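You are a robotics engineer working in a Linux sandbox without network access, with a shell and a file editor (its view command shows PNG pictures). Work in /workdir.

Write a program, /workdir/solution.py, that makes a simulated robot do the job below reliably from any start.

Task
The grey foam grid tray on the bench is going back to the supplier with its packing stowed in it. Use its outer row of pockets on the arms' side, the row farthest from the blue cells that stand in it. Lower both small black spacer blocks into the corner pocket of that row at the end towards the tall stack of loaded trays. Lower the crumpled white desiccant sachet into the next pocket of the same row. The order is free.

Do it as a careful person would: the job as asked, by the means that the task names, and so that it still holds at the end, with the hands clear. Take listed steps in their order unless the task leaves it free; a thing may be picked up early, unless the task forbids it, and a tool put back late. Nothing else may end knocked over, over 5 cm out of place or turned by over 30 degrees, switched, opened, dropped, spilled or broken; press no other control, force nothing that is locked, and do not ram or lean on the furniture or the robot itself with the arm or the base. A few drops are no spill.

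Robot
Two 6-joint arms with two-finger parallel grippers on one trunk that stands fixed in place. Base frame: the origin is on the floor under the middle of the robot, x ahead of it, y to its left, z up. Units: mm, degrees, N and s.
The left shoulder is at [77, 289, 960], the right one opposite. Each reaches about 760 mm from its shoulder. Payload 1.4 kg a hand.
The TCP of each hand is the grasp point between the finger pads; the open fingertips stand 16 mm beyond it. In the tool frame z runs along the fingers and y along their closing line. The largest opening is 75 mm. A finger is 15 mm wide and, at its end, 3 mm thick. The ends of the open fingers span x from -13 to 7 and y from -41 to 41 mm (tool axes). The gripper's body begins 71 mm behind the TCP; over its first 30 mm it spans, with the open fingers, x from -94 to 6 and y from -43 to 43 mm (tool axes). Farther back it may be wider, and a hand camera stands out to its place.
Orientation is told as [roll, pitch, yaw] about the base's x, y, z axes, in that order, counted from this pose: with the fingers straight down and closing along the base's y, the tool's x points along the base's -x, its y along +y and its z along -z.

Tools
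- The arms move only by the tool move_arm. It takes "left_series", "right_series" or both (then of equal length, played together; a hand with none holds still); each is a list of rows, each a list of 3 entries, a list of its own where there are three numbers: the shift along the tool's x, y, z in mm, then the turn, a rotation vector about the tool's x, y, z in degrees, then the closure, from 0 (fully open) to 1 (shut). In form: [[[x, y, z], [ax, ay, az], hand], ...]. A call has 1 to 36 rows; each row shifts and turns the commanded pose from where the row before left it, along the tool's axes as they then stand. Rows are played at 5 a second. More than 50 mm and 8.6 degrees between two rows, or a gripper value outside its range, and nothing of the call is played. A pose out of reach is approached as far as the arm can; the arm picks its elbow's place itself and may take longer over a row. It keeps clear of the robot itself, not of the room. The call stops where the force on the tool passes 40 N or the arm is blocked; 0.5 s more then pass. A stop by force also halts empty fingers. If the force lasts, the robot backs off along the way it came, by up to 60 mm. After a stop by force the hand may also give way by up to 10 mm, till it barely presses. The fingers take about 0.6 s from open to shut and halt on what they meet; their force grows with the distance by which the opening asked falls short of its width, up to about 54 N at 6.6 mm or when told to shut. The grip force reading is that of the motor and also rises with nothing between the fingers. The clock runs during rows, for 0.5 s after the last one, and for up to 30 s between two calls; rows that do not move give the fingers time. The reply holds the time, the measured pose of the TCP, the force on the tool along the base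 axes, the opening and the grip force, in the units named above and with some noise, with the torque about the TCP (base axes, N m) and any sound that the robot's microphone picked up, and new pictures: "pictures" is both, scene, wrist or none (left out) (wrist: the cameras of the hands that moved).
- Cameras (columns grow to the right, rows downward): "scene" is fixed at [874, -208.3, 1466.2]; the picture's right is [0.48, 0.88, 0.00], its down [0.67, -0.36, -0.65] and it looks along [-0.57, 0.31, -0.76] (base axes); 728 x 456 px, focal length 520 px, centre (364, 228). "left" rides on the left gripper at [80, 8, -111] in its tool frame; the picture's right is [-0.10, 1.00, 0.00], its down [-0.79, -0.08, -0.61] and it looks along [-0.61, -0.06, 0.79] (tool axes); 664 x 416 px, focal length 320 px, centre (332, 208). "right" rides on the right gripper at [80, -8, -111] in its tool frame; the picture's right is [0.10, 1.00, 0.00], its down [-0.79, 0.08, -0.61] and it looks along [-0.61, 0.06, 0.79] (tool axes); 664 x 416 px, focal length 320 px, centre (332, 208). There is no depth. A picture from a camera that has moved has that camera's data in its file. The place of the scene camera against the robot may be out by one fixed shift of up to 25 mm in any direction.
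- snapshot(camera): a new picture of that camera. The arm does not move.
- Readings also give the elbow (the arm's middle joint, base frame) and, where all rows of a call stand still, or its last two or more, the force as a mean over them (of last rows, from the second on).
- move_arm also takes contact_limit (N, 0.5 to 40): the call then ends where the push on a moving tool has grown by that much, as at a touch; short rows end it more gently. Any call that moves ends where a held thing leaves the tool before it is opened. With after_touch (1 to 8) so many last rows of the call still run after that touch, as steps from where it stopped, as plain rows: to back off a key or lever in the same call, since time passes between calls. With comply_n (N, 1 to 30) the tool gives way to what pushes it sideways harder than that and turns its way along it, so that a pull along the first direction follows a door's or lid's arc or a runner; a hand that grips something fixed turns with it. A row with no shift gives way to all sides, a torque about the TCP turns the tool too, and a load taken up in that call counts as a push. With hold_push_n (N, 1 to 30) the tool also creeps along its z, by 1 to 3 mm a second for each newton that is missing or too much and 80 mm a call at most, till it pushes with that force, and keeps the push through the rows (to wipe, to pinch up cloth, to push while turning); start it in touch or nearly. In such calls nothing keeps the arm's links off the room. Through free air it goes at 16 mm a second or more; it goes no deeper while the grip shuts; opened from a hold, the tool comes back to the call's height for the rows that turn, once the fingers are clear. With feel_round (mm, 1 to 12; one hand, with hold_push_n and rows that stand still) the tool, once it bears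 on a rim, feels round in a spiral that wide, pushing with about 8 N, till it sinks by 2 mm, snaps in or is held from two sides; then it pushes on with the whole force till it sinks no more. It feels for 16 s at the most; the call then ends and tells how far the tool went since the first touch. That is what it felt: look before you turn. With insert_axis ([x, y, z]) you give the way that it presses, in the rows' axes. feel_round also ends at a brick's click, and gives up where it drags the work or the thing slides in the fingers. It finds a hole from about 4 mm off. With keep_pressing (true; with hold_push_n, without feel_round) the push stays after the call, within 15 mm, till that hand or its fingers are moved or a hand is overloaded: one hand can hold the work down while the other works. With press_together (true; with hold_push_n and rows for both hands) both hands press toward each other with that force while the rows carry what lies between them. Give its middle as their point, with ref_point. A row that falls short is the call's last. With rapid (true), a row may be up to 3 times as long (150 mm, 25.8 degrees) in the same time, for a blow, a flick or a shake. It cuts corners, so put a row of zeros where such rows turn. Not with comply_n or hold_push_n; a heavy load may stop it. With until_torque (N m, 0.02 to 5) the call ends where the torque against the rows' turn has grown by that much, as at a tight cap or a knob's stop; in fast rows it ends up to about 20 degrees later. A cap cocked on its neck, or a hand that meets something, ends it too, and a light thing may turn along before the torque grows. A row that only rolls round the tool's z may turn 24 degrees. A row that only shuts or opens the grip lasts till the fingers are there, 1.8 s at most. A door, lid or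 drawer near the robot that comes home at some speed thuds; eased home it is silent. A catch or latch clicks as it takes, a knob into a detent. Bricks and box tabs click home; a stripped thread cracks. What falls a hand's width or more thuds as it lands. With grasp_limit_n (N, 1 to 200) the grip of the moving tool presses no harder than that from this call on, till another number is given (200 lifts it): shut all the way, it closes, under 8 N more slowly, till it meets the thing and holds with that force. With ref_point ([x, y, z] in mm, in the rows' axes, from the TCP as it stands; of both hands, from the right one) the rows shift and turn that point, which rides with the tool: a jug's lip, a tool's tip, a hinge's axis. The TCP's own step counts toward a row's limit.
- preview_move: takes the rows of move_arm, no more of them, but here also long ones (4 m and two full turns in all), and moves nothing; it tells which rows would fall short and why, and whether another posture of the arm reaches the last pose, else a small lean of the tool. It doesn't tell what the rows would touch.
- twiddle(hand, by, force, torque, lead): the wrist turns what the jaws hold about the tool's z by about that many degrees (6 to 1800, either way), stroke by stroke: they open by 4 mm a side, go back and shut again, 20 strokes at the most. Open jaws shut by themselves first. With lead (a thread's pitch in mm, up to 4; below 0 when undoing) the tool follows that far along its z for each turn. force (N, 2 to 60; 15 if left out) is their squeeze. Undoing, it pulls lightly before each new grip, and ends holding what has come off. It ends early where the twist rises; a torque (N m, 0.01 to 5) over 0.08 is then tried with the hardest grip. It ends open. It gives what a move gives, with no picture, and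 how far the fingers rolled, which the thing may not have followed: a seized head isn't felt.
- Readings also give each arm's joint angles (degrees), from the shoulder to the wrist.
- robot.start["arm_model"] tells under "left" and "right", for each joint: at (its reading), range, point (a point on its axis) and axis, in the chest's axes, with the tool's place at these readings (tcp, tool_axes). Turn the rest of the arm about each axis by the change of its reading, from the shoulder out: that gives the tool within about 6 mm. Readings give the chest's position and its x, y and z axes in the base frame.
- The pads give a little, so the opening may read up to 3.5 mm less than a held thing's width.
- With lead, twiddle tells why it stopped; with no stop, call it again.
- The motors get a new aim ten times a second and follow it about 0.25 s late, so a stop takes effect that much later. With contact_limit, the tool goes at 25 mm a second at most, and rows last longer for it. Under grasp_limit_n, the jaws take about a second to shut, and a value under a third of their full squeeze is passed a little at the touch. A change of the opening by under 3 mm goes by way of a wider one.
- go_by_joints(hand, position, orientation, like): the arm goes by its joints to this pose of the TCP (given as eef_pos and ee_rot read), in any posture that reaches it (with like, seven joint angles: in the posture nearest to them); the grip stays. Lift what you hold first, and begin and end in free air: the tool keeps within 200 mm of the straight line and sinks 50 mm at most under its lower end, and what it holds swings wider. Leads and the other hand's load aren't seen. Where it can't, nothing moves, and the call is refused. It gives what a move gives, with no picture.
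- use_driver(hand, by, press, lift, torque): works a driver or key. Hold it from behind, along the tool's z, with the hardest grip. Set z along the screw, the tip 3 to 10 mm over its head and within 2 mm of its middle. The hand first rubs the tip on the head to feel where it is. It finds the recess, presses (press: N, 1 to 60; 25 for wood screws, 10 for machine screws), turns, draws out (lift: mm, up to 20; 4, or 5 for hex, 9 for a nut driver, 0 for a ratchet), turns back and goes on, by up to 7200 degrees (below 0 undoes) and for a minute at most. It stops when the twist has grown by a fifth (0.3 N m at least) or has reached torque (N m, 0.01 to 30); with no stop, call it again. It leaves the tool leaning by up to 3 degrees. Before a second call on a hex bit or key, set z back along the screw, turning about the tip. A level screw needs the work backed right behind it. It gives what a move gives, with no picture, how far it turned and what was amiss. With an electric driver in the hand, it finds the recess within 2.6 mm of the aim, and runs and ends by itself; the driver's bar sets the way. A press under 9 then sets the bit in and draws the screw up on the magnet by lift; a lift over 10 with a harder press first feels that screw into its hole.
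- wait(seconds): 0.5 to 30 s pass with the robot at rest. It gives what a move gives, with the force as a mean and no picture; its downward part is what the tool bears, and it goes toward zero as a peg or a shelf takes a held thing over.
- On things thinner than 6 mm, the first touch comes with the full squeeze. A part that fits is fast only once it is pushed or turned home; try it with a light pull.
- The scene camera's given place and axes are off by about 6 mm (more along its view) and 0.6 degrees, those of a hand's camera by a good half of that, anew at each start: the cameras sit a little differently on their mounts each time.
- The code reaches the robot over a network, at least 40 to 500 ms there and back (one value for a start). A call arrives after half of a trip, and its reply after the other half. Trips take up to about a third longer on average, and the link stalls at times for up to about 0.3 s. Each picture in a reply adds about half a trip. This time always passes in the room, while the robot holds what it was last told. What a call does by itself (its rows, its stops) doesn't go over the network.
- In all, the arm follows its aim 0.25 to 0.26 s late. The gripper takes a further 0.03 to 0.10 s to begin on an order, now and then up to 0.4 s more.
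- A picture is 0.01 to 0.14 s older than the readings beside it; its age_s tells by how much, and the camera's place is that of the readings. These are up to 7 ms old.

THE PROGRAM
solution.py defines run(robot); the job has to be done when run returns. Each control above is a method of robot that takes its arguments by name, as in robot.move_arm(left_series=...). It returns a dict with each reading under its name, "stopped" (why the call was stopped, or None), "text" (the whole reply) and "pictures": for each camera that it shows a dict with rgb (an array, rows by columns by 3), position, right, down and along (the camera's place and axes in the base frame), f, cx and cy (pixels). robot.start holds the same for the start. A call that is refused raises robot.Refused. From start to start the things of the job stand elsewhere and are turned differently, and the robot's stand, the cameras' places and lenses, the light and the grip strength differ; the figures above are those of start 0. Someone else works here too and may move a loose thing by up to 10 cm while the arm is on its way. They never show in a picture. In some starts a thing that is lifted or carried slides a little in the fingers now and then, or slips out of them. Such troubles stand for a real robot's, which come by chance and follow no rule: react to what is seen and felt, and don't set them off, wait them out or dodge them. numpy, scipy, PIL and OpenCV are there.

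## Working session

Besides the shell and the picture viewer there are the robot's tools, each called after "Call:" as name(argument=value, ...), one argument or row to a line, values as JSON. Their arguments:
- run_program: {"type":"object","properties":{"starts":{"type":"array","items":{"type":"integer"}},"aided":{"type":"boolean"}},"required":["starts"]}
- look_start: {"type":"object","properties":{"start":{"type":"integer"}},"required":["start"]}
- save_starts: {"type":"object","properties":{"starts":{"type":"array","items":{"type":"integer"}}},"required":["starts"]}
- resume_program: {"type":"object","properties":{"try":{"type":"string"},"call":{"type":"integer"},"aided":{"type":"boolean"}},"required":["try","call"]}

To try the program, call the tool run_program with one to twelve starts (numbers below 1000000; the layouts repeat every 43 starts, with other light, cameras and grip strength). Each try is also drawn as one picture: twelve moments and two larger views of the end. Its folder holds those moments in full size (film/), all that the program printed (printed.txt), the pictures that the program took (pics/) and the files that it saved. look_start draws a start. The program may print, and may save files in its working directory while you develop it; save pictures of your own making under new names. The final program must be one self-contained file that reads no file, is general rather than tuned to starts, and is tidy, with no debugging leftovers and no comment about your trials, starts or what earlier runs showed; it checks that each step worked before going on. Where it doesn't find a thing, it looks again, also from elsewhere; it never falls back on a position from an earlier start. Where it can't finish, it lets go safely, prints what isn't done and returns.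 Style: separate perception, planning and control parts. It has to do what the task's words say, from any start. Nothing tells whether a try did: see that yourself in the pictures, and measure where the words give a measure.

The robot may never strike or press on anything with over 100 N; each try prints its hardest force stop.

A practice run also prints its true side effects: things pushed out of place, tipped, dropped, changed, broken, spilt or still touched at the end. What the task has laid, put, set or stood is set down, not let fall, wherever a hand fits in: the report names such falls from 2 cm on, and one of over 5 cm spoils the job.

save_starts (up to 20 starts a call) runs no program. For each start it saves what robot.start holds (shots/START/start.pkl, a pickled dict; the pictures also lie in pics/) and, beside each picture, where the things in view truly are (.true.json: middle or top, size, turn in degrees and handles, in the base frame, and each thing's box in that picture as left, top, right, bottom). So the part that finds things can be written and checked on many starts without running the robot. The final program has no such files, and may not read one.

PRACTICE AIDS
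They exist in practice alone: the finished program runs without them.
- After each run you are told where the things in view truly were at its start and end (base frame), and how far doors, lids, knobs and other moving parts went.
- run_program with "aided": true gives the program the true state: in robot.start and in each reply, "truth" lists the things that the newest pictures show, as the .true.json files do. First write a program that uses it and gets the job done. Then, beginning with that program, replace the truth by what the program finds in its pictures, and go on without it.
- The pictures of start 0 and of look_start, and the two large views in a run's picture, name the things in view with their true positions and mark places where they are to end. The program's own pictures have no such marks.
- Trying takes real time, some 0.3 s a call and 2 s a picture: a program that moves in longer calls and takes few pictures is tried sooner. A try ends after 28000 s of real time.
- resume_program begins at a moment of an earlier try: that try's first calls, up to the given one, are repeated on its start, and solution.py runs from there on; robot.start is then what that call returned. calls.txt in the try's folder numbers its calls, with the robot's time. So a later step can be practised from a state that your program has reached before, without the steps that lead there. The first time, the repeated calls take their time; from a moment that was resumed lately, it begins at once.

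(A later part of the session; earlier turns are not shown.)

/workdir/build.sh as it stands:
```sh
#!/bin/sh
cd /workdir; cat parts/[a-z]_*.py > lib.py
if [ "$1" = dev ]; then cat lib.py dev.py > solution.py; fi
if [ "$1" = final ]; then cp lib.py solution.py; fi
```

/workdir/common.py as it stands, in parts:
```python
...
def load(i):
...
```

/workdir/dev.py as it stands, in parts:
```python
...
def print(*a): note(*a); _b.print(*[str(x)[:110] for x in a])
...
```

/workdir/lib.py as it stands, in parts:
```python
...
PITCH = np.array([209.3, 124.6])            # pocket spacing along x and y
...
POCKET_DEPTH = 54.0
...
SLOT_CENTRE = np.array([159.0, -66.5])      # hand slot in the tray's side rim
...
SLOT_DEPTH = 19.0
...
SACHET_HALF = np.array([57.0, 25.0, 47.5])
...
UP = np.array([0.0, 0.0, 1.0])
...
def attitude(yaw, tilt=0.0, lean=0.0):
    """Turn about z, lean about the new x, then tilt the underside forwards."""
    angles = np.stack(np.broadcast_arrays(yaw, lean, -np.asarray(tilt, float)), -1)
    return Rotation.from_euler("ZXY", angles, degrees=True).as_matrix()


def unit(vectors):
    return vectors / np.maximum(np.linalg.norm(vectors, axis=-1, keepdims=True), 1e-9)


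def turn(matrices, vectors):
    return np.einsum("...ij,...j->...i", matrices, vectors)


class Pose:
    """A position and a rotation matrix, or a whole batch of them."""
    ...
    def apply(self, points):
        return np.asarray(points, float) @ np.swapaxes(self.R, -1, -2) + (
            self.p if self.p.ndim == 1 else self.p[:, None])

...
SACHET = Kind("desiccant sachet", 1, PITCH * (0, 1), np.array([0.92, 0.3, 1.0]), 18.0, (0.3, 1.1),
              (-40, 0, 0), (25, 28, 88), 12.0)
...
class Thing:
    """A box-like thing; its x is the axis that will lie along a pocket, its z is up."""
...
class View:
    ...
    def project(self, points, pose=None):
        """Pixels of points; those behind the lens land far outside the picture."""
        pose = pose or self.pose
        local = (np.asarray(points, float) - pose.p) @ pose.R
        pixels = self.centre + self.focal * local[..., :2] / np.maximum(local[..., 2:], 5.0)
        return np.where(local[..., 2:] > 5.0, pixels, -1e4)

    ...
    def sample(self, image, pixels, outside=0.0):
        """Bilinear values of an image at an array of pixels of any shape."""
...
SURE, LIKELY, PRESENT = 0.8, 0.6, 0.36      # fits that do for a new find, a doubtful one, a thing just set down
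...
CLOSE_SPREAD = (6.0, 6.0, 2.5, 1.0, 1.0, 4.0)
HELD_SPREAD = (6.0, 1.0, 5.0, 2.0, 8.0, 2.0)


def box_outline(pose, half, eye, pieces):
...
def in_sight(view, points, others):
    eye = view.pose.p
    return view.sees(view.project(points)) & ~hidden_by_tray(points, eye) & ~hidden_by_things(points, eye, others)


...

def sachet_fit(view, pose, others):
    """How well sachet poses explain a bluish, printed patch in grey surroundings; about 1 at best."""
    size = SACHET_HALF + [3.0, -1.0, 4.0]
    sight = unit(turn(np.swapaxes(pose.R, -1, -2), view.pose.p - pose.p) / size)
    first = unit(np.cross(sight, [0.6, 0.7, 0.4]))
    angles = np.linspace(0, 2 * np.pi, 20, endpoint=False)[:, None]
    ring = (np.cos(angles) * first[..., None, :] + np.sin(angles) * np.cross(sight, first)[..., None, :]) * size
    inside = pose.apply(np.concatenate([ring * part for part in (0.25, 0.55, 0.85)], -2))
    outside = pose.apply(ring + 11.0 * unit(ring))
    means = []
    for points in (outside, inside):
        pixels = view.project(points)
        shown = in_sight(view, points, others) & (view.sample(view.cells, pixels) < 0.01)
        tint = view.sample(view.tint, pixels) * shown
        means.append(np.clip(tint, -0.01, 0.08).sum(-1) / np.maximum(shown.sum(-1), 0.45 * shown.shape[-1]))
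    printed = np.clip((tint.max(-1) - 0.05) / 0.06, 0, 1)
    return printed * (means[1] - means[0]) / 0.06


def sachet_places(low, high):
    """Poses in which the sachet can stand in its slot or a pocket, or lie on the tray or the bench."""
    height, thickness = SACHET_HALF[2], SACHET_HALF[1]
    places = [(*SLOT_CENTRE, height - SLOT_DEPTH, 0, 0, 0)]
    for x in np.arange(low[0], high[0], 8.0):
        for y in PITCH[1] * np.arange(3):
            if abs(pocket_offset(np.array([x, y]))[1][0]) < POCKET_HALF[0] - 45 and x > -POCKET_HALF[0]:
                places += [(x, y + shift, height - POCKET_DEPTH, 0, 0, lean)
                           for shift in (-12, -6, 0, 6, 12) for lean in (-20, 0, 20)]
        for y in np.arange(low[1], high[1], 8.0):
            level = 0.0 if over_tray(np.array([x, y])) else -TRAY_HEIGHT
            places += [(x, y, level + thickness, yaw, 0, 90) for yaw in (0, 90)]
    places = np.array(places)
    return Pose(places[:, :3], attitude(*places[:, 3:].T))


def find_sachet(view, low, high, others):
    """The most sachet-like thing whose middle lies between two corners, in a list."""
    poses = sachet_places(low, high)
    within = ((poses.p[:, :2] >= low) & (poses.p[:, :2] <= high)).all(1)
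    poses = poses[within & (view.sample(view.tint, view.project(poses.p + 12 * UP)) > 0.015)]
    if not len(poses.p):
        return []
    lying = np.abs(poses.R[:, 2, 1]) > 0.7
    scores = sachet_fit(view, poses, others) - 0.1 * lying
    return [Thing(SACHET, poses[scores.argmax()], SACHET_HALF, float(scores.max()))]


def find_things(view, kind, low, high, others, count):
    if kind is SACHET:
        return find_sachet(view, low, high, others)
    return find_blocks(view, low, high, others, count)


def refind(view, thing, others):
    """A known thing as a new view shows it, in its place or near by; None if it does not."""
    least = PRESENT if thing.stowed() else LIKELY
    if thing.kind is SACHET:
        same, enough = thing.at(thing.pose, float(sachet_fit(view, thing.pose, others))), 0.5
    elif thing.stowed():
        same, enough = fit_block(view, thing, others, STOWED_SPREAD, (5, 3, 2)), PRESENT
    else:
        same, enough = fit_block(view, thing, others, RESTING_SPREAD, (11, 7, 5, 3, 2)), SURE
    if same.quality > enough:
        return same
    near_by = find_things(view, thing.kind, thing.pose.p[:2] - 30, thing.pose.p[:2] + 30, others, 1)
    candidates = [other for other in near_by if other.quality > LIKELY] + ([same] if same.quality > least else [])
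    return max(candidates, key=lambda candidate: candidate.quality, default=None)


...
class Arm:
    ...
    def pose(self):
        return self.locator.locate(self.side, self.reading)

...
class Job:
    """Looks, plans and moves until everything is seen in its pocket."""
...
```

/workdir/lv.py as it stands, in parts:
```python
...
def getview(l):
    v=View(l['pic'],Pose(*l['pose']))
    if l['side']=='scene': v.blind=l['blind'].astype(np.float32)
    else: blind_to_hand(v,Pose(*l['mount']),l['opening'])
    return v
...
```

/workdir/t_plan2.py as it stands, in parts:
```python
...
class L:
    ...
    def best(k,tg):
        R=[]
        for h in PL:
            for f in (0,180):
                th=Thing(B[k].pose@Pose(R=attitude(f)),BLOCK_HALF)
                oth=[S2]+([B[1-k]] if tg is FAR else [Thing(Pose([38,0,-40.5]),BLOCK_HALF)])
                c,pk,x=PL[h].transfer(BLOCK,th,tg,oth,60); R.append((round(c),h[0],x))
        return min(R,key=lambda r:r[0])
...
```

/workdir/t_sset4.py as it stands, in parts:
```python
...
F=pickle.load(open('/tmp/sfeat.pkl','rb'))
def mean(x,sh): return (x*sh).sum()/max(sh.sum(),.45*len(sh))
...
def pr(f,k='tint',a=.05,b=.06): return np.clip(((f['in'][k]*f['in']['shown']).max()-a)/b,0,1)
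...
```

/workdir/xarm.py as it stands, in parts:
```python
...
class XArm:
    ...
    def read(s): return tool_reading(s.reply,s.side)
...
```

```bash
cd /workdir; grep -v "slide\|fix\|travel" runs/016_start17/log.txt | cut -c1-150 | head -60; cat >> t_sset4.py <<'E'
print()
def E(f,g,w,lo,ramp,k='dil',a=.06,b=.07):
    def e(d,inside):
        t=np.clip(d['tint'],lo,.08); glare=np.clip((d['shade']-f['white']-g)/ramp,0,1)
        return mean(t+glare*np.maximum(w-t,0) if inside else t,d['shown'])
    return pr(f,k,a,b)*(e(f['in'],1)-e(f['out'],0))/.06
p=np.array([f['present'] for f in F]); a=np.array([f['asked'] for f in F]); ok=np.array([f['run'][5:]!='016_start17' for f in F])
for g in (-.03,-.08,-.14):
  for w in (.05,.06):
    for k in ('tint','ink','dil'):
      q=np.array([E(f,g,w,-.01,.05,k,*((.05,.06) if k=='tint' else (.06,.07))) for f in F])
      print(g,w,k,'asked+',np.percentile(q[p&a],[0,1,3,10,50,100]),'all+',np.percentile(q[p],[0,1,3,10,50]),'neg',np.sort(q[~p&ok])[-8:])
q=np.array([E(f,-.08,.05,-.01,.05,'tint',.05,.06) for f in F])
print([(F[i]['run'][5:],F[i]['look'],F[i]['where'],round(float(q[i]),2)) for i in np.argsort(-np.where(~p&ok,q,-9))[:12]])
print([(F[i]['run'][5:],F[i]['look'],F[i]['where'],round(float(q[i]),2)) for i in np.argsort(np.where(p&a,q,9))[:12]])
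E
python3 t_sset4.py | tail -21
```

```text
TRAY 4 [432.4 117.9 798. ]
   look 0 right
   found ['desicc [170. -76.  25.] yaw 0 up 0.0 half [25.  47.5] q 0.58'] 0.0s
   found ['spacer [  37.8 -277.6  -84.3] yaw -29 up 1.0 half [17.5 13.5] q 1.00', 'spacer [ -64.4 -253.8  -83.6] yaw -27 up 1.0 half [17.5 13.5] q 1.0
   look 1 right
   refind spacer [ -63.4 -253.2  -84. ] yaw -25 up 1.0 half [17.5 13.5] q 0.94 moved [ 1.   0.6 -0.3]
   look 2 right
   refind spacer [  38.7 -279.2  -83.8] yaw -29 up 1.0 half [17.5 13.5] q 0.80 moved [ 0.8 -1.6  0.5]
   look 3 scene
   found ['desicc [159.  -66.5  28.5] yaw 0 up 1.0 half [25.  47.5] q 0.85'] 0.1s
PLAN ('left', 'desicc [159.  -66.5  28.5] yaw 0 up 1.0 half [25.  47.5] q 0.00', 4.5, -54.0) [-5. 11. 39. -0.  0. 13.  4.  0. -3.  0.  1. -0.  2.  3.]
   look 4 left
   look 5 left
   close desicc [159.  -66.5  28.5] yaw 0 up 1.0 half [25.  47.5] q 0.00 moved [0. 0. 0.]
   look 6 left
   close desicc [159.  -66.5  28.5] yaw 0 up 1.0 half [25.  47.5] q 0.00 moved [0. 0. 0.]
Setback: the fingers did not get round the desiccant sachet
   look 7 left
   refind desicc [159.  -66.5  28.5] yaw 0 up 1.0 half [25.  47.5] q 0.61 moved [0. 0. 0.]
PLAN ('right', 'desicc [159.  -66.5  28.5] yaw 0 up 1.0 half [25.  47.5] q 0.00', 5.8, -54.0) [-10.  14.  63.   0.  -0.  13.  -2.   0. -10.   1.   5. 
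   STOCK right
   look 8 right
   look 9 right
   close desicc [159.  -66.5  28.5] yaw 0 up 1.0 half [25.  47.5] q 0.00 moved [0. 0. 0.]
   look 10 right
   close desicc [159.  -66.5  28.5] yaw 0 up 1.0 half [25.  47.5] q 0.00 moved [0. 0. 0.]
   shut 30.4 13.9
   place [-12.7 125.2  -1.1] [ 2.2 -5.9  4.8]
   look 11 right
   in hand [0. 0. 0. 0. 0. 0.] q 0.00
   place [-12.8 125.2  -1. ] [ 2.2 -6.   4.8]
   look 12 right
   in hand [0. 0. 0. 0. 0. 0.] q 0.00
   place [-12.8 125.2  -1. ] [ 2.2 -6.   4.8]
   look 13 right
   in hand [0. 0. 0. 0. 0. 0.] q 0.00
   place [-12.8 125.2  -1. ] [ 2.2 -6.   4.8]
   STOCK right
   open 75.0 75.0
Setback: the desiccant sachet does not go into its pocket
   STOCK left
   look 14 left
   found ['desicc [159.  -66.5  28.5] yaw 0 up 1.0 half [25.  47.5] q 0.63'] 0.1s
   look 15 left
   refind desicc [159.  -66.5  28.5] yaw 0 up 1.0 half [25.  47.5] q 0.67 moved [0. 0. 0.]
PLAN ('left', 'desicc [159.  -66.5  28.5] yaw 0 up 1.0 half [25.  47.5] q 0.00', 4.5, -54.0) [-5. 14. 38.  0. -0. 14. -0.  0. -4.  0.  1. -3.  0.  2.]
   look 16 left
   look 17 left
   close desicc [159.  -66.5  28.5] yaw 0 up 1.0 half [25.  47.5] q 0.00 moved [0. 0. 0.]
   look 18 left
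   close desicc [159.  -66.5  28.5] yaw 0 up 1.0 half [25.  47.5] q 0.00 moved [0. 0. 0.]
   shut 31.6 13.4
   place [  2.7 124.7  -4.5] [ 0.4  2.2 -0.1]
   look 19 left
   in hand [0. 0. 0. 0. 0. 0.] q 0.00
   place [  2.7 124.7  -4.5] [ 0.4  2.2 -0.1]
   open 57.0 57.2
   look 20 left
   refind desicc [  3.5 124.1  -6.5] yaw -0 up 1.0 half [25.  47.5] q 0.56 moved [0. 0. 0.]
PLAN ('left', 'spacer [ -63.4 -253.2  -84. ] yaw -25 up 1.0 half [17.5 13.5] q 0.00', 1.4, -54.0) [-6. 13. 18. -1. -0. 12. -4.  6. 40. -1.  1. -6. -1.

-0.03 0.05 tint asked+ [0.18 0.29 0.43 0.56 0.74 1.04] all+ [-0.02  0.04  0.47  0.62  0.8 ] neg [0.34 0.34 0.36 0.41 0.44 0.58 0.62 0.67]
-0.03 0.05 ink asked+ [0.18 0.34 0.47 0.57 0.75 1.04] all+ [-0.02  0.14  0.4   0.59  0.8 ] neg [0.27 0.3  0.3  0.3  0.33 0.35 0.35 0.45]
-0.03 0.05 dil asked+ [0.18 0.4  0.48 0.57 0.76 1.04] all+ [-0.02  0.22  0.51  0.63  0.81] neg [0.34 0.36 0.39 0.44 0.45 0.58 0.62 0.67]
-0.03 0.06 tint asked+ [0.26 0.33 0.47 0.59 0.79 1.06] all+ [0.   0.06 0.5  0.68 0.84] neg [0.41 0.41 0.42 0.47 0.49 0.64 0.68 0.77]
-0.03 0.06 ink asked+ [0.25 0.38 0.49 0.62 0.8  1.06] all+ [0.   0.19 0.41 0.64 0.83] neg [0.34 0.35 0.35 0.35 0.38 0.41 0.42 0.52]
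-0.03 0.06 dil asked+ [0.28 0.4  0.5  0.62 0.8  1.06] all+ [0.   0.32 0.53 0.68 0.84] neg [0.41 0.41 0.47 0.49 0.52 0.64 0.68 0.77]
-0.08 0.05 tint asked+ [0.24 0.3  0.43 0.57 0.77 1.06] all+ [0.   0.14 0.47 0.63 0.82] neg [0.35 0.36 0.44 0.46 0.55 0.62 0.64 0.72]
-0.08 0.05 ink asked+ [0.24 0.36 0.47 0.58 0.77 1.06] all+ [0.   0.22 0.41 0.6  0.81] neg [0.34 0.35 0.35 0.36 0.36 0.48 0.5  0.62]
-0.08 0.05 dil asked+ [0.24 0.41 0.48 0.58 0.78 1.06] all+ [0.   0.25 0.52 0.65 0.82] neg [0.36 0.39 0.46 0.48 0.55 0.62 0.64 0.72]
-0.08 0.06 tint asked+ [0.28 0.37 0.47 0.62 0.82 1.09] all+ [0.   0.21 0.51 0.69 0.86] neg [0.43 0.44 0.49 0.52 0.63 0.69 0.71 0.83]
-0.08 0.06 ink asked+ [0.25 0.4  0.5  0.65 0.83 1.09] all+ [0.   0.24 0.43 0.66 0.85] neg [0.39 0.41 0.42 0.43 0.44 0.56 0.59 0.74]
-0.08 0.06 dil asked+ [0.35 0.43 0.51 0.65 0.83 1.09] all+ [0.   0.37 0.55 0.71 0.86] neg [0.44 0.49 0.49 0.56 0.63 0.69 0.71 0.83]
-0.14 0.05 tint asked+ [0.24 0.31 0.44 0.58 0.79 1.09] all+ [0.   0.16 0.49 0.64 0.83] neg [0.37 0.38 0.45 0.46 0.62 0.66 0.69 0.72]
-0.14 0.05 ink asked+ [0.24 0.38 0.49 0.6  0.8  1.09] all+ [0.   0.22 0.41 0.61 0.82] neg [0.38 0.39 0.4  0.4  0.41 0.49 0.59 0.76]
-0.14 0.05 dil asked+ [0.24 0.41 0.5  0.6  0.8  1.09] all+ [0.   0.28 0.52 0.66 0.83] neg [0.38 0.43 0.46 0.49 0.62 0.66 0.69 0.72]
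-0.14 0.06 tint asked+ [0.3  0.4  0.51 0.64 0.84 1.16] all+ [0.   0.21 0.53 0.71 0.87] neg [0.47 0.47 0.49 0.54 0.69 0.76 0.77 0.84]
-0.14 0.06 ink asked+ [0.28 0.42 0.52 0.66 0.86 1.16] all+ [0.   0.24 0.45 0.67 0.86] neg [0.44 0.47 0.47 0.47 0.5  0.58 0.69 0.91]
-0.14 0.06 dil asked+ [0.35 0.47 0.52 0.67 0.86 1.16] all+ [0.   0.38 0.58 0.72 0.88] neg [0.47 0.49 0.54 0.58 0.69 0.76 0.77 0.84]
[('020_start70', 9, 'slot', 0.72), ('018_start32', 10, 'slot', 0.64), ('020_start44', 10, 'slot', 0.62), ('020_start70', 10, 'slot', 0.55), ('018_start31', 15, 'slot', 0.46), ('020_start56', 24, 'slot', 0.44), ('016_start20', 14, 'slot', 0.36), ('020_start44', 15, 'slot', 0.35), ('020_start63', 9, 'slot', 0.34), ('017_start27', 9, 'slot', 0.33), ('020_start48', 14, 'slot', 0.25), ('017_start27', 13, 'slot', 0.22)]
[('021_start47', 35, 'pocket', 0.24), ('021_start47', 11, 'slot', 0.26), ('017_start28', 5, 'slot', 0.27), ('018_start33', 5, 'slot', 0.32), ('021_start47', 12, 'slot', 0.33), ('016_start21', 8, 'pocket', 0.41), ('020_start54', 4, 'slot', 0.41), ('017_start23', 7, 'pocket', 0.41), ('021_start53', 5, 'slot', 0.43), ('017_start4', 7, 'pocket', 0.45), ('016_start14', 7, 'pocket', 0.47), ('020_start54', 5, 'slot', 0.47)]
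```

```bash
cd /workdir; rm -rf parts_old6; cp -r parts parts_old6; cp lib.py lib_old.py; python3 - <<'E'
p='parts/d_things.py'; s=open(p).read()
old=s[s.index('def sachet_fit'):s.index('def sachet_places')]
new='''def paper_tint(view, pixels):
    """The tint at pixels; in glare, where white paper loses its bluish cast, it is taken as given."""
    tint = view.sample(view.tint, pixels)
    glare = np.clip((view.sample(view.shade, pixels) - view.white + 0.06) / 0.05, 0, 1)
    return tint + glare * np.maximum(PAPER_TINT - tint, 0)


def sachet_fit(view, pose, others):
    """How well sachet poses explain a bluish, printed patch in grey surroundings; about 1 at best."""
    size = SACHET_HALF + [3.0, -1.0, 4.0]
    sight = unit(turn(np.swapaxes(pose.R, -1, -2), view.pose.p - pose.p) / size)
    first = unit(np.cross(sight, [0.6, 0.7, 0.4]))
    angles = np.linspace(0, 2 * np.pi, 20, endpoint=False)[:, None]
    ring = (np.cos(angles) * first[..., None, :] + np.sin(angles) * np.cross(sight, first)[..., None, :]) * size
    inside = pose.apply(np.concatenate([ring * part for part in (0.25, 0.55, 0.85)], -2))
    outside = pose.apply(ring + 11.0 * unit(ring))

    def shown(points):
        return in_sight(view, points, others) & (view.sample(view.cells, view.project(points)) < 0.01)

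    def mean(tint, weight):
        return (np.clip(tint, -0.01, 0.08) * weight).sum(-1) / np.maximum(weight.sum(-1), 0.45 * weight.shape[-1])

    pixels, weight = view.project(inside), shown(inside)
    ink = view.sample(cv2.dilate(view.tint * (view.cells == 0), np.ones((7, 7))), pixels) * weight
    printed = np.clip((ink.max(-1) - PAPER_TINT) / 0.07, 0, 1)
    around = mean(view.sample(view.tint, view.project(outside)), shown(outside))
    return printed * (mean(paper_tint(view, pixels), weight) - around) / PAPER_TINT


'''
s=s.replace(old,new)
s=s.replace("poses = poses[within & (view.sample(view.tint, view.project(poses.p + 12 * UP)) > 0.015)]","poses = poses[within & (paper_tint(view, view.project(poses.p + 12 * UP)) > 0.015)]")
s=s.replace("HELD_SPREAD = (6.0, 1.0, 5.0, 2.0, 8.0, 2.0)\n","HELD_SPREAD = (6.0, 1.0, 5.0, 2.0, 8.0, 2.0)\nPAPER_TINT = 0.06           # by how much the sachet is bluer than the foam and the bench\n")
s=s.replace("float(sachet_fit(view, thing.pose, others))), 0.5","float(sachet_fit(view, thing.pose, others))), PRESENT")
open(p,'w').write(s)
E
./build.sh; cat > t_sset5.py <<'E'
import lib,lib_old,pickle,time,numpy as np
from lv import getview
np.set_printoptions(suppress=True,linewidth=200,precision=2)
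S=[o for o in pickle.load(open('/tmp/sset.pkl','rb')) if o['present'] and o['run'][5:]!='016_start17']
S=[o for o in S if o['where']=='slot']+[o for o in S if o['where']=='pocket'][::4]
R=[]
for o in S:
    v=getview(o['l']); r=[]
    for m in (lib_old,lib):
        t=time.process_time(); f=m.find_sachet(v,*m.Job.REGION,()); t=time.process_time()-t
        r.append((f[0].quality,np.linalg.norm((f[0].pose.p-o['pose'][0])[:2]),f[0].pose.R[2,2],t,*f[0].pose.p) if f else (0,0,0,t,0,0,0))
    R.append(r)
R=np.array(R); slot=np.array([o['where']=='slot' for o in S])
for k,n in enumerate(('old','new')):
  for w,sel in (('slot',slot),('pocket',~slot)):
    r=R[sel,k]; found=r[:,0]>.6; right=(r[:,1]<(1 if w=='slot' else 35))&(r[:,2]>.5)
    print(n,w,len(r),'right',(found&right).sum(),'wrong',(found&~right).sum(),'none',(~found).sum(),'t',r[:,3].mean().round(2),r[:,3].max().round(2))
for o,r in zip(S,R):
    if r[1,0]>.6 and not (r[1,1]<(1 if o['where']=='slot' else 35) and r[1,2]>.5): print(o['run'],o['look'],o['where'],o['l']['side'],r[0],r[1])
E
OMP_NUM_THREADS=1 python3 t_sset5.py
```

```text
old slot 255 right 158 wrong 25 none 72 t 0.06 0.2
old pocket 126 right 120 wrong 0 none 6 t 0.07 0.19
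new slot 255 right 193 wrong 60 none 2 t 0.09 0.25
new pocket 126 right 125 wrong 0 none 1 t 0.11 0.27
runs/016_start10 4 slot right [  0.59   0.     1.     0.08 159.   -66.5   28.5 ] [  0.86  84.82   0.     0.1  242.   -84.    25.  ]
runs/016_start11 4 slot right [  0.66   0.     1.     0.1  159.   -66.5   28.5 ] [  0.76  21.24   0.     0.11 178.   -76.    25.  ]
runs/016_start11 5 slot right [  0.55   0.     1.     0.09 159.   -66.5   28.5 ] [  0.7   40.93   0.     0.1  122.   -84.    25.  ]
runs/016_start11 8 slot right [  0.67   0.     1.     0.1  159.   -66.5   28.5 ] [  0.76  69.65   0.     0.11  90.   -76.    25.  ]
runs/016_start11 9 slot right [  0.6    0.     1.     0.09 159.   -66.5   28.5 ] [  0.65  33.87   0.     0.1  130.   -84.    25.  ]
runs/016_start20 3 slot right [  0.3   28.62   0.     0.05 186.   -76.    25.  ] [  0.69  51.88   0.     0.06 210.   -76.    25.  ]
runs/016_start20 4 slot right [  0.67  35.03   0.     0.07 194.   -68.    25.  ] [  0.81  35.03   0.     0.1  194.   -68.    25.  ]
runs/017_start2 4 slot right [  0.65   0.     1.     0.05 159.   -66.5   28.5 ] [  0.81  84.82   0.     0.07 242.   -84.    25.  ]
runs/017_start2 5 slot right [  0.61  37.88   0.     0.07 194.   -52.    25.  ] [  0.86  14.53   0.     0.08 170.   -76.    25.  ]
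runs/017_start22 4 slot right [  0.75   0.     1.     0.07 159.   -66.5   28.5 ] [  0.83  44.04   0.     0.09 202.   -76.    25.  ]
runs/017_start23 5 slot left [  0.69  53.02   0.     0.07 210.   -52.    25.  ] [  0.94 148.04   0.     0.09 306.   -84.    25.  ]
runs/017_start26 3 slot right [  0.6   21.24   0.     0.04 178.   -76.    25.  ] [  0.77  51.88   0.     0.06 210.   -76.    25.  ]
runs/017_start26 4 slot right [  0.69  91.23   0.     0.08 250.   -60.    25.  ] [  0.76 107.01   0.     0.1  266.   -68.    25.  ]
runs/017_start27 4 slot right [  0.69   0.     1.     0.06 159.   -66.5   28.5 ] [  0.83  53.92   0.     0.07 210.   -84.    25.  ]
runs/017_start27 5 slot right [  0.64   0.     1.     0.08 159.   -66.5   28.5 ] [  0.82  61.54   0.     0.09 218.   -84.    25.  ]
runs/017_start28 4 slot left [  0.66   0.     1.     0.07 159.   -66.5   28.5 ] [  0.79 163.94   0.     0.09 322.   -84.    25.  ]
runs/017_start28 5 slot left [  0.57 123.17   0.     0.07 282.   -60.    25.  ] [  0.9  190.36   0.     0.09 314.    44.    25.  ]
runs/017_start6 4 slot left [  0.39  10.74   0.     0.04 154.   -76.    25.  ] [  0.85  84.82   0.     0.08 242.   -84.    25.  ]
runs/017_start6 5 slot left [  0.67   0.     1.     0.05 159.   -66.5   28.5 ] [  0.86  53.92   0.     0.08 210.   -84.    25.  ]
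runs/018_start30 4 slot right [  0.67   0.     1.     0.06 159.   -66.5   28.5 ] [  0.88  43.03   0.     0.08 202.   -68.    25.  ]
runs/018_start31 6 slot left [  0.64   0.     1.     0.05 159.   -66.5   28.5 ] [  0.8   51.02   0.     0.07 210.   -68.    25.  ]
runs/018_start33 4 slot right [  0.64   0.     1.     0.06 159.   -66.5   28.5 ] [  0.85  44.04   0.     0.08 202.   -76.    25.  ]
runs/018_start33 5 slot right [  0.69 163.01   0.     0.08 322.   -68.    25.  ] [  0.84  21.24   0.     0.09 178.   -76.    25.  ]
runs/018_start34 4 slot right [  0.57  36.27   0.     0.04 194.   -76.    25.  ] [  0.74  36.27   0.     0.05 194.   -76.    25.  ]
runs/018_start34 5 slot right [  0.81   0.     1.     0.07 159.   -66.5   28.5 ] [  0.87 123.17   0.     0.09 282.   -60.    25.  ]
runs/018_start34 6 slot right [  0.74  83.25   0.     0.08 242.   -60.    25.  ] [  0.87  67.67   0.     0.09 226.   -76.    25.  ]
runs/018_start36 1 slot right [  0.93  84.51   0.94   0.04 218.    -6.    -6.5 ] [  1.02  96.36   1.     0.07 234.    -6.    -6.5 ]
runs/018_start36 5 slot left [  0.61   0.     1.     0.04 159.   -66.5   28.5 ] [  0.8   84.82   0.     0.07 242.   -84.    25.  ]
runs/018_start38 6 slot left [  0.76   0.     1.     0.06 159.   -66.5   28.5 ] [  0.79  13.09   0.     0.08 146.   -68.    25.  ]
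runs/018_start40 5 slot left [  0.66   0.     1.     0.06 159.   -66.5   28.5 ] [  0.8   53.92   0.     0.08 210.   -84.    25.  ]
runs/018_start40 6 slot left [  0.68   0.     1.     0.07 159.   -66.5   28.5 ] [  0.76 123.37   0.     0.09 282.   -76.    25.  ]
runs/020_start44 6 slot right [  0.77  35.03   0.     0.08 194.   -68.    25.  ] [  0.94  75.6    0.     0.1  234.   -76.    25.  ]
runs/020_start45 5 slot right [  0.77 131.16   0.     0.07 290.   -60.    25.  ] [  0.91  28.62   0.     0.08 186.   -76.    25.  ]
runs/020_start46 4 slot right [  0.84   0.     1.     0.07 159.   -66.5   28.5 ] [  0.86  44.04   0.     0.08 202.   -76.    25.  ]
runs/020_start48 4 slot right [  0.67   0.     1.     0.09 159.   -66.5   28.5 ] [  0.78   3.35   0.     0.1  162.   -68.    25.  ]
runs/020_start48 5 slot right [  0.72  36.7    0.     0.08 130.   -44.    25.  ] [  0.74  36.7    0.     0.09 130.   -44.    25.  ]
runs/020_start50 3 slot right [  0.7   21.24   0.     0.04 178.   -76.    25.  ] [  0.73  21.24   0.     0.05 178.   -76.    25.  ]
runs/020_start50 4 slot right [  0.68   0.     1.     0.06 159.   -66.5   28.5 ] [  0.83  20.67   0.     0.08 170.   -84.    25.  ]
runs/020_start50 5 slot right [  0.75   0.     1.     0.08 159.   -66.5   28.5 ] [  0.86  67.67   0.     0.09 226.   -76.    25.  ]
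runs/020_start52 5 slot right [  0.75   0.     1.     0.08 159.   -66.5   28.5 ] [  0.77  27.77   0.     0.1  186.   -60.    25.  ]
runs/020_start54 4 slot right [  0.78   9.96   0.     0.08 162.   -76.    25.  ] [  0.79  11.1    0.     0.1  170.   -68.    25.  ]
runs/020_start54 5 slot right [  0.77  51.41   0.     0.07 210.   -60.    25.  ] [  0.78  43.03   0.     0.08 202.   -68.    25.  ]
runs/020_start56 4 slot right [  0.87  13.09   0.     0.08 146.   -68.    25.  ] [  0.87  13.09   0.     0.09 146.   -68.    25.  ]
runs/020_start56 5 slot right [  0.84  60.76   0.     0.07 218.   -52.    25.  ] [  0.87  60.76   0.     0.08 218.   -52.    25.  ]
runs/020_start59 4 slot left [  0.54  77.01   0.     0.04 234.   -84.    25.  ] [  0.78  77.01   0.     0.04 234.   -84.    25.  ]
runs/020_start63 5 slot right [  0.72   0.     1.     0.07 159.   -66.5   28.5 ] [  0.88  69.25   0.     0.08 226.   -84.    25.  ]
runs/020_start70 1 slot right [  0.76  32.42   0.     0.06 130.   -52.    25.  ] [  0.78  32.42   0.     0.08 130.   -52.    25.  ]
runs/020_start70 3 slot right [  0.44  36.27   0.     0.04 194.   -76.    25.  ] [  0.67 100.53   0.     0.05 258.   -84.    25.  ]
runs/020_start70 4 slot right [  0.7    0.     1.     0.07 159.   -66.5   28.5 ] [  0.8   27.04   0.     0.09 186.   -68.    25.  ]
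runs/020_start70 5 slot right [  0.78  83.25   0.     0.07 242.   -60.    25.  ] [  0.94  99.21   0.     0.09 258.   -60.    25.  ]
runs/021_start43 3 slot left [  0.38  25.83   0.     0.04 178.   -84.    25.  ] [  0.77  25.83   0.     0.05 178.   -84.    25.  ]
runs/021_start47 11 slot left [  0.4   55.81   0.     0.08 106.   -84.    25.  ] [   0.62  111.8     0.      0.12  226.   -156.    -73.  ]
runs/021_start47 13 slot left [  0.12  42.09   0.     0.06 130.   -36.    25.  ] [  0.81  21.8    0.     0.1  146.   -84.    25.  ]
runs/021_start47 28 slot left [   0.77  141.04    0.      0.11   50.   -156.    -73.  ] [   0.78  141.04    0.      0.18   50.   -156.    -73.  ]
runs/021_start49 5 slot left [  0.66   0.     1.     0.04 159.   -66.5   28.5 ] [  0.86  67.67   0.     0.08 226.   -76.    25.  ]
runs/021_start53 5 slot left [  0.59 163.01   0.     0.07 322.   -68.    25.  ] [  0.78 190.36   0.     0.09 314.    44.    25.  ]
runs/021_start58 2 slot right [  1.06  99.29   0.94   0.07 242.   -12.    -6.5 ] [  1.11  99.29   0.94   0.1  242.   -12.    -6.5 ]
runs/021_start59 6 slot left [  0.67   0.     1.     0.07 159.   -66.5   28.5 ] [  0.94 183.9    0.     0.09 306.    44.    25.  ]
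runs/021_start60 21 slot scene [  0.73   0.     1.     0.09 159.   -66.5   28.5 ] [  0.79   7.16   0.     0.15 162.   -60.    25.  ]
runs/021_start62 1 slot right [  1.01  86.37   0.94   0.04 226.   -12.    -6.5 ] [  1.02  96.36   1.     0.09 234.    -6.    -6.5 ]
```

```bash
cd /workdir; python3 - <<'E'
p='parts/d_things.py'; s=open(p).read()
old=s[s.index('def sachet_places'):s.index('def find_things')]
new='''def sachet_places():
    """Poses in which the sachet can stand: in the tray's hand slot, or upright or leaning in a pocket."""
    places = [(*SLOT_CENTRE, SACHET_HALF[2] - SLOT_DEPTH, 0)]
    places += [(PITCH[0] * row + x, PITCH[1] * column + y, SACHET_HALF[2] - POCKET_DEPTH, lean)
               for row, column in np.ndindex(2, 3)
               for x in range(-40, 41, 8) for y in range(-12, 13, 6) for lean in (-20, 0, 20)]
    places = np.array(places)
    return Pose(places[:, :3], attitude(0.0, lean=places[:, 3]))


def find_sachet(view, low, high, others):
    """The most sachet-like thing whose middle lies between two corners, in a list."""
    poses = sachet_places()
    poses = poses[((poses.p[:, :2] >= low) & (poses.p[:, :2] <= high)).all(1)]
    if not len(poses.p):
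        return []
    scores = sachet_fit(view, poses, others)
    best = np.argmax(scores - 0.2 * (poses.p[:, 2] < 0))        # one of the many places in pockets may fit by chance
    return [Thing(SACHET, poses[best], SACHET_HALF, float(scores[best]))]


'''
s=s.replace(old,new)
open(p,'w').write(s)
E
./build.sh; OMP_NUM_THREADS=1 python3 t_sset5.py; awk 'length>120' lib.py
```

```text
old slot 255 right 158 wrong 25 none 72 t 0.06 0.19
old pocket 126 right 120 wrong 0 none 6 t 0.06 0.19
new slot 255 right 241 wrong 0 none 14 t 0.02 0.03
new pocket 126 right 125 wrong 0 none 1 t 0.02 0.02
```

```bash
cd /workdir; rm -f /tmp/sset.pkl; cat > t_sset6.py <<'E'
from lib import *
from lv import getview
import pickle,glob,re,collections
C=collections.Counter()
for d in sorted(glob.glob('runs/01[678]_*')+glob.glob('runs/02[01]_*')):
    if '016_start17' in d: continue
    L=pickle.load(open(d+'/log.pkl','rb'))['looks']
    state='slot'; plan=None; pocket=None; rows=[]
    lines=open(d+'/log.txt').read().split('\n')
    for i,line in enumerate(lines):
        s=line.strip()
        if s.startswith('PLAN'): plan='desicc' in s
        if s.startswith('shut') and plan and state=='slot' and not any('not sound' in x for x in lines[i:i+3]): state='held'
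        if s.startswith('place') and state=='held': pocket=np.array([float(x) for x in re.findall(r'-?\d+\.?\d*',s)])
        if s.startswith('open') and state=='held': state='pocket'
        m=re.match(r'look (\d+)',s)
        if m: rows.append((int(m.group(1)),state))
    for k,state in rows:
        if state=='held' or k>=len(L): continue
        v=getview(L[k]); f=find_sachet(v,*Job.REGION,())[0]
        truth=np.array([159,-66.5]) if state=='slot' else pocket[:2]
        r='none' if f.quality<=LIKELY else 'right' if np.linalg.norm(f.pose.p[:2]-truth)<(1 if state=='slot' else 45) else 'wrong'
        C[state,r,'first' if k==0 else '']+=1
        if r=='wrong': print(d,k,state,L[k]['side'],f.pose.p,round(f.quality,2),[x[0] for x in L[k]['fits']])
print(sorted(C.items()))
E
OMP_NUM_THREADS=1 python3 t_sset6.py
```

```text
runs/017_start22 10 pocket right [-16.  255.2  -6.5] 0.8 ['close']
runs/017_start24 16 pocket right [-40.  136.6  -6.5] 0.71 []
runs/017_start25 2 slot right [217.3   0.   -6.5] 0.9 ['refind']
runs/018_start32 10 pocket right [159.  -66.5  28.5] 0.69 ['close']
runs/018_start36 2 slot right [169.3 -12.   -6.5] 0.72 ['refind']
runs/018_start39 1 slot right [249.3  12.   -6.5] 0.68 ['refind']
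runs/020_start42 1 slot right [249.3 -12.   -6.5] 0.69 ['refind']
runs/020_start50 10 pocket right [ 24.  255.2  -6.5] 0.75 ['close']
runs/020_start50 15 pocket right [32.   6.  -6.5] 0.68 ['close']
runs/021_start43 10 pocket right [225.3 124.6  -6.5] 0.69 ['close']
runs/021_start62 31 pocket right [-40.  255.2  -6.5] 0.69 ['close']
[(('pocket', 'none', ''), 389), (('pocket', 'right', ''), 634), (('pocket', 'wrong', ''), 7), (('slot', 'none', ''), 126), (('slot', 'none', 'first'), 8), (('slot', 'right', ''), 238), (('slot', 'right', 'first'), 51), (('slot', 'wrong', ''), 4)]
```

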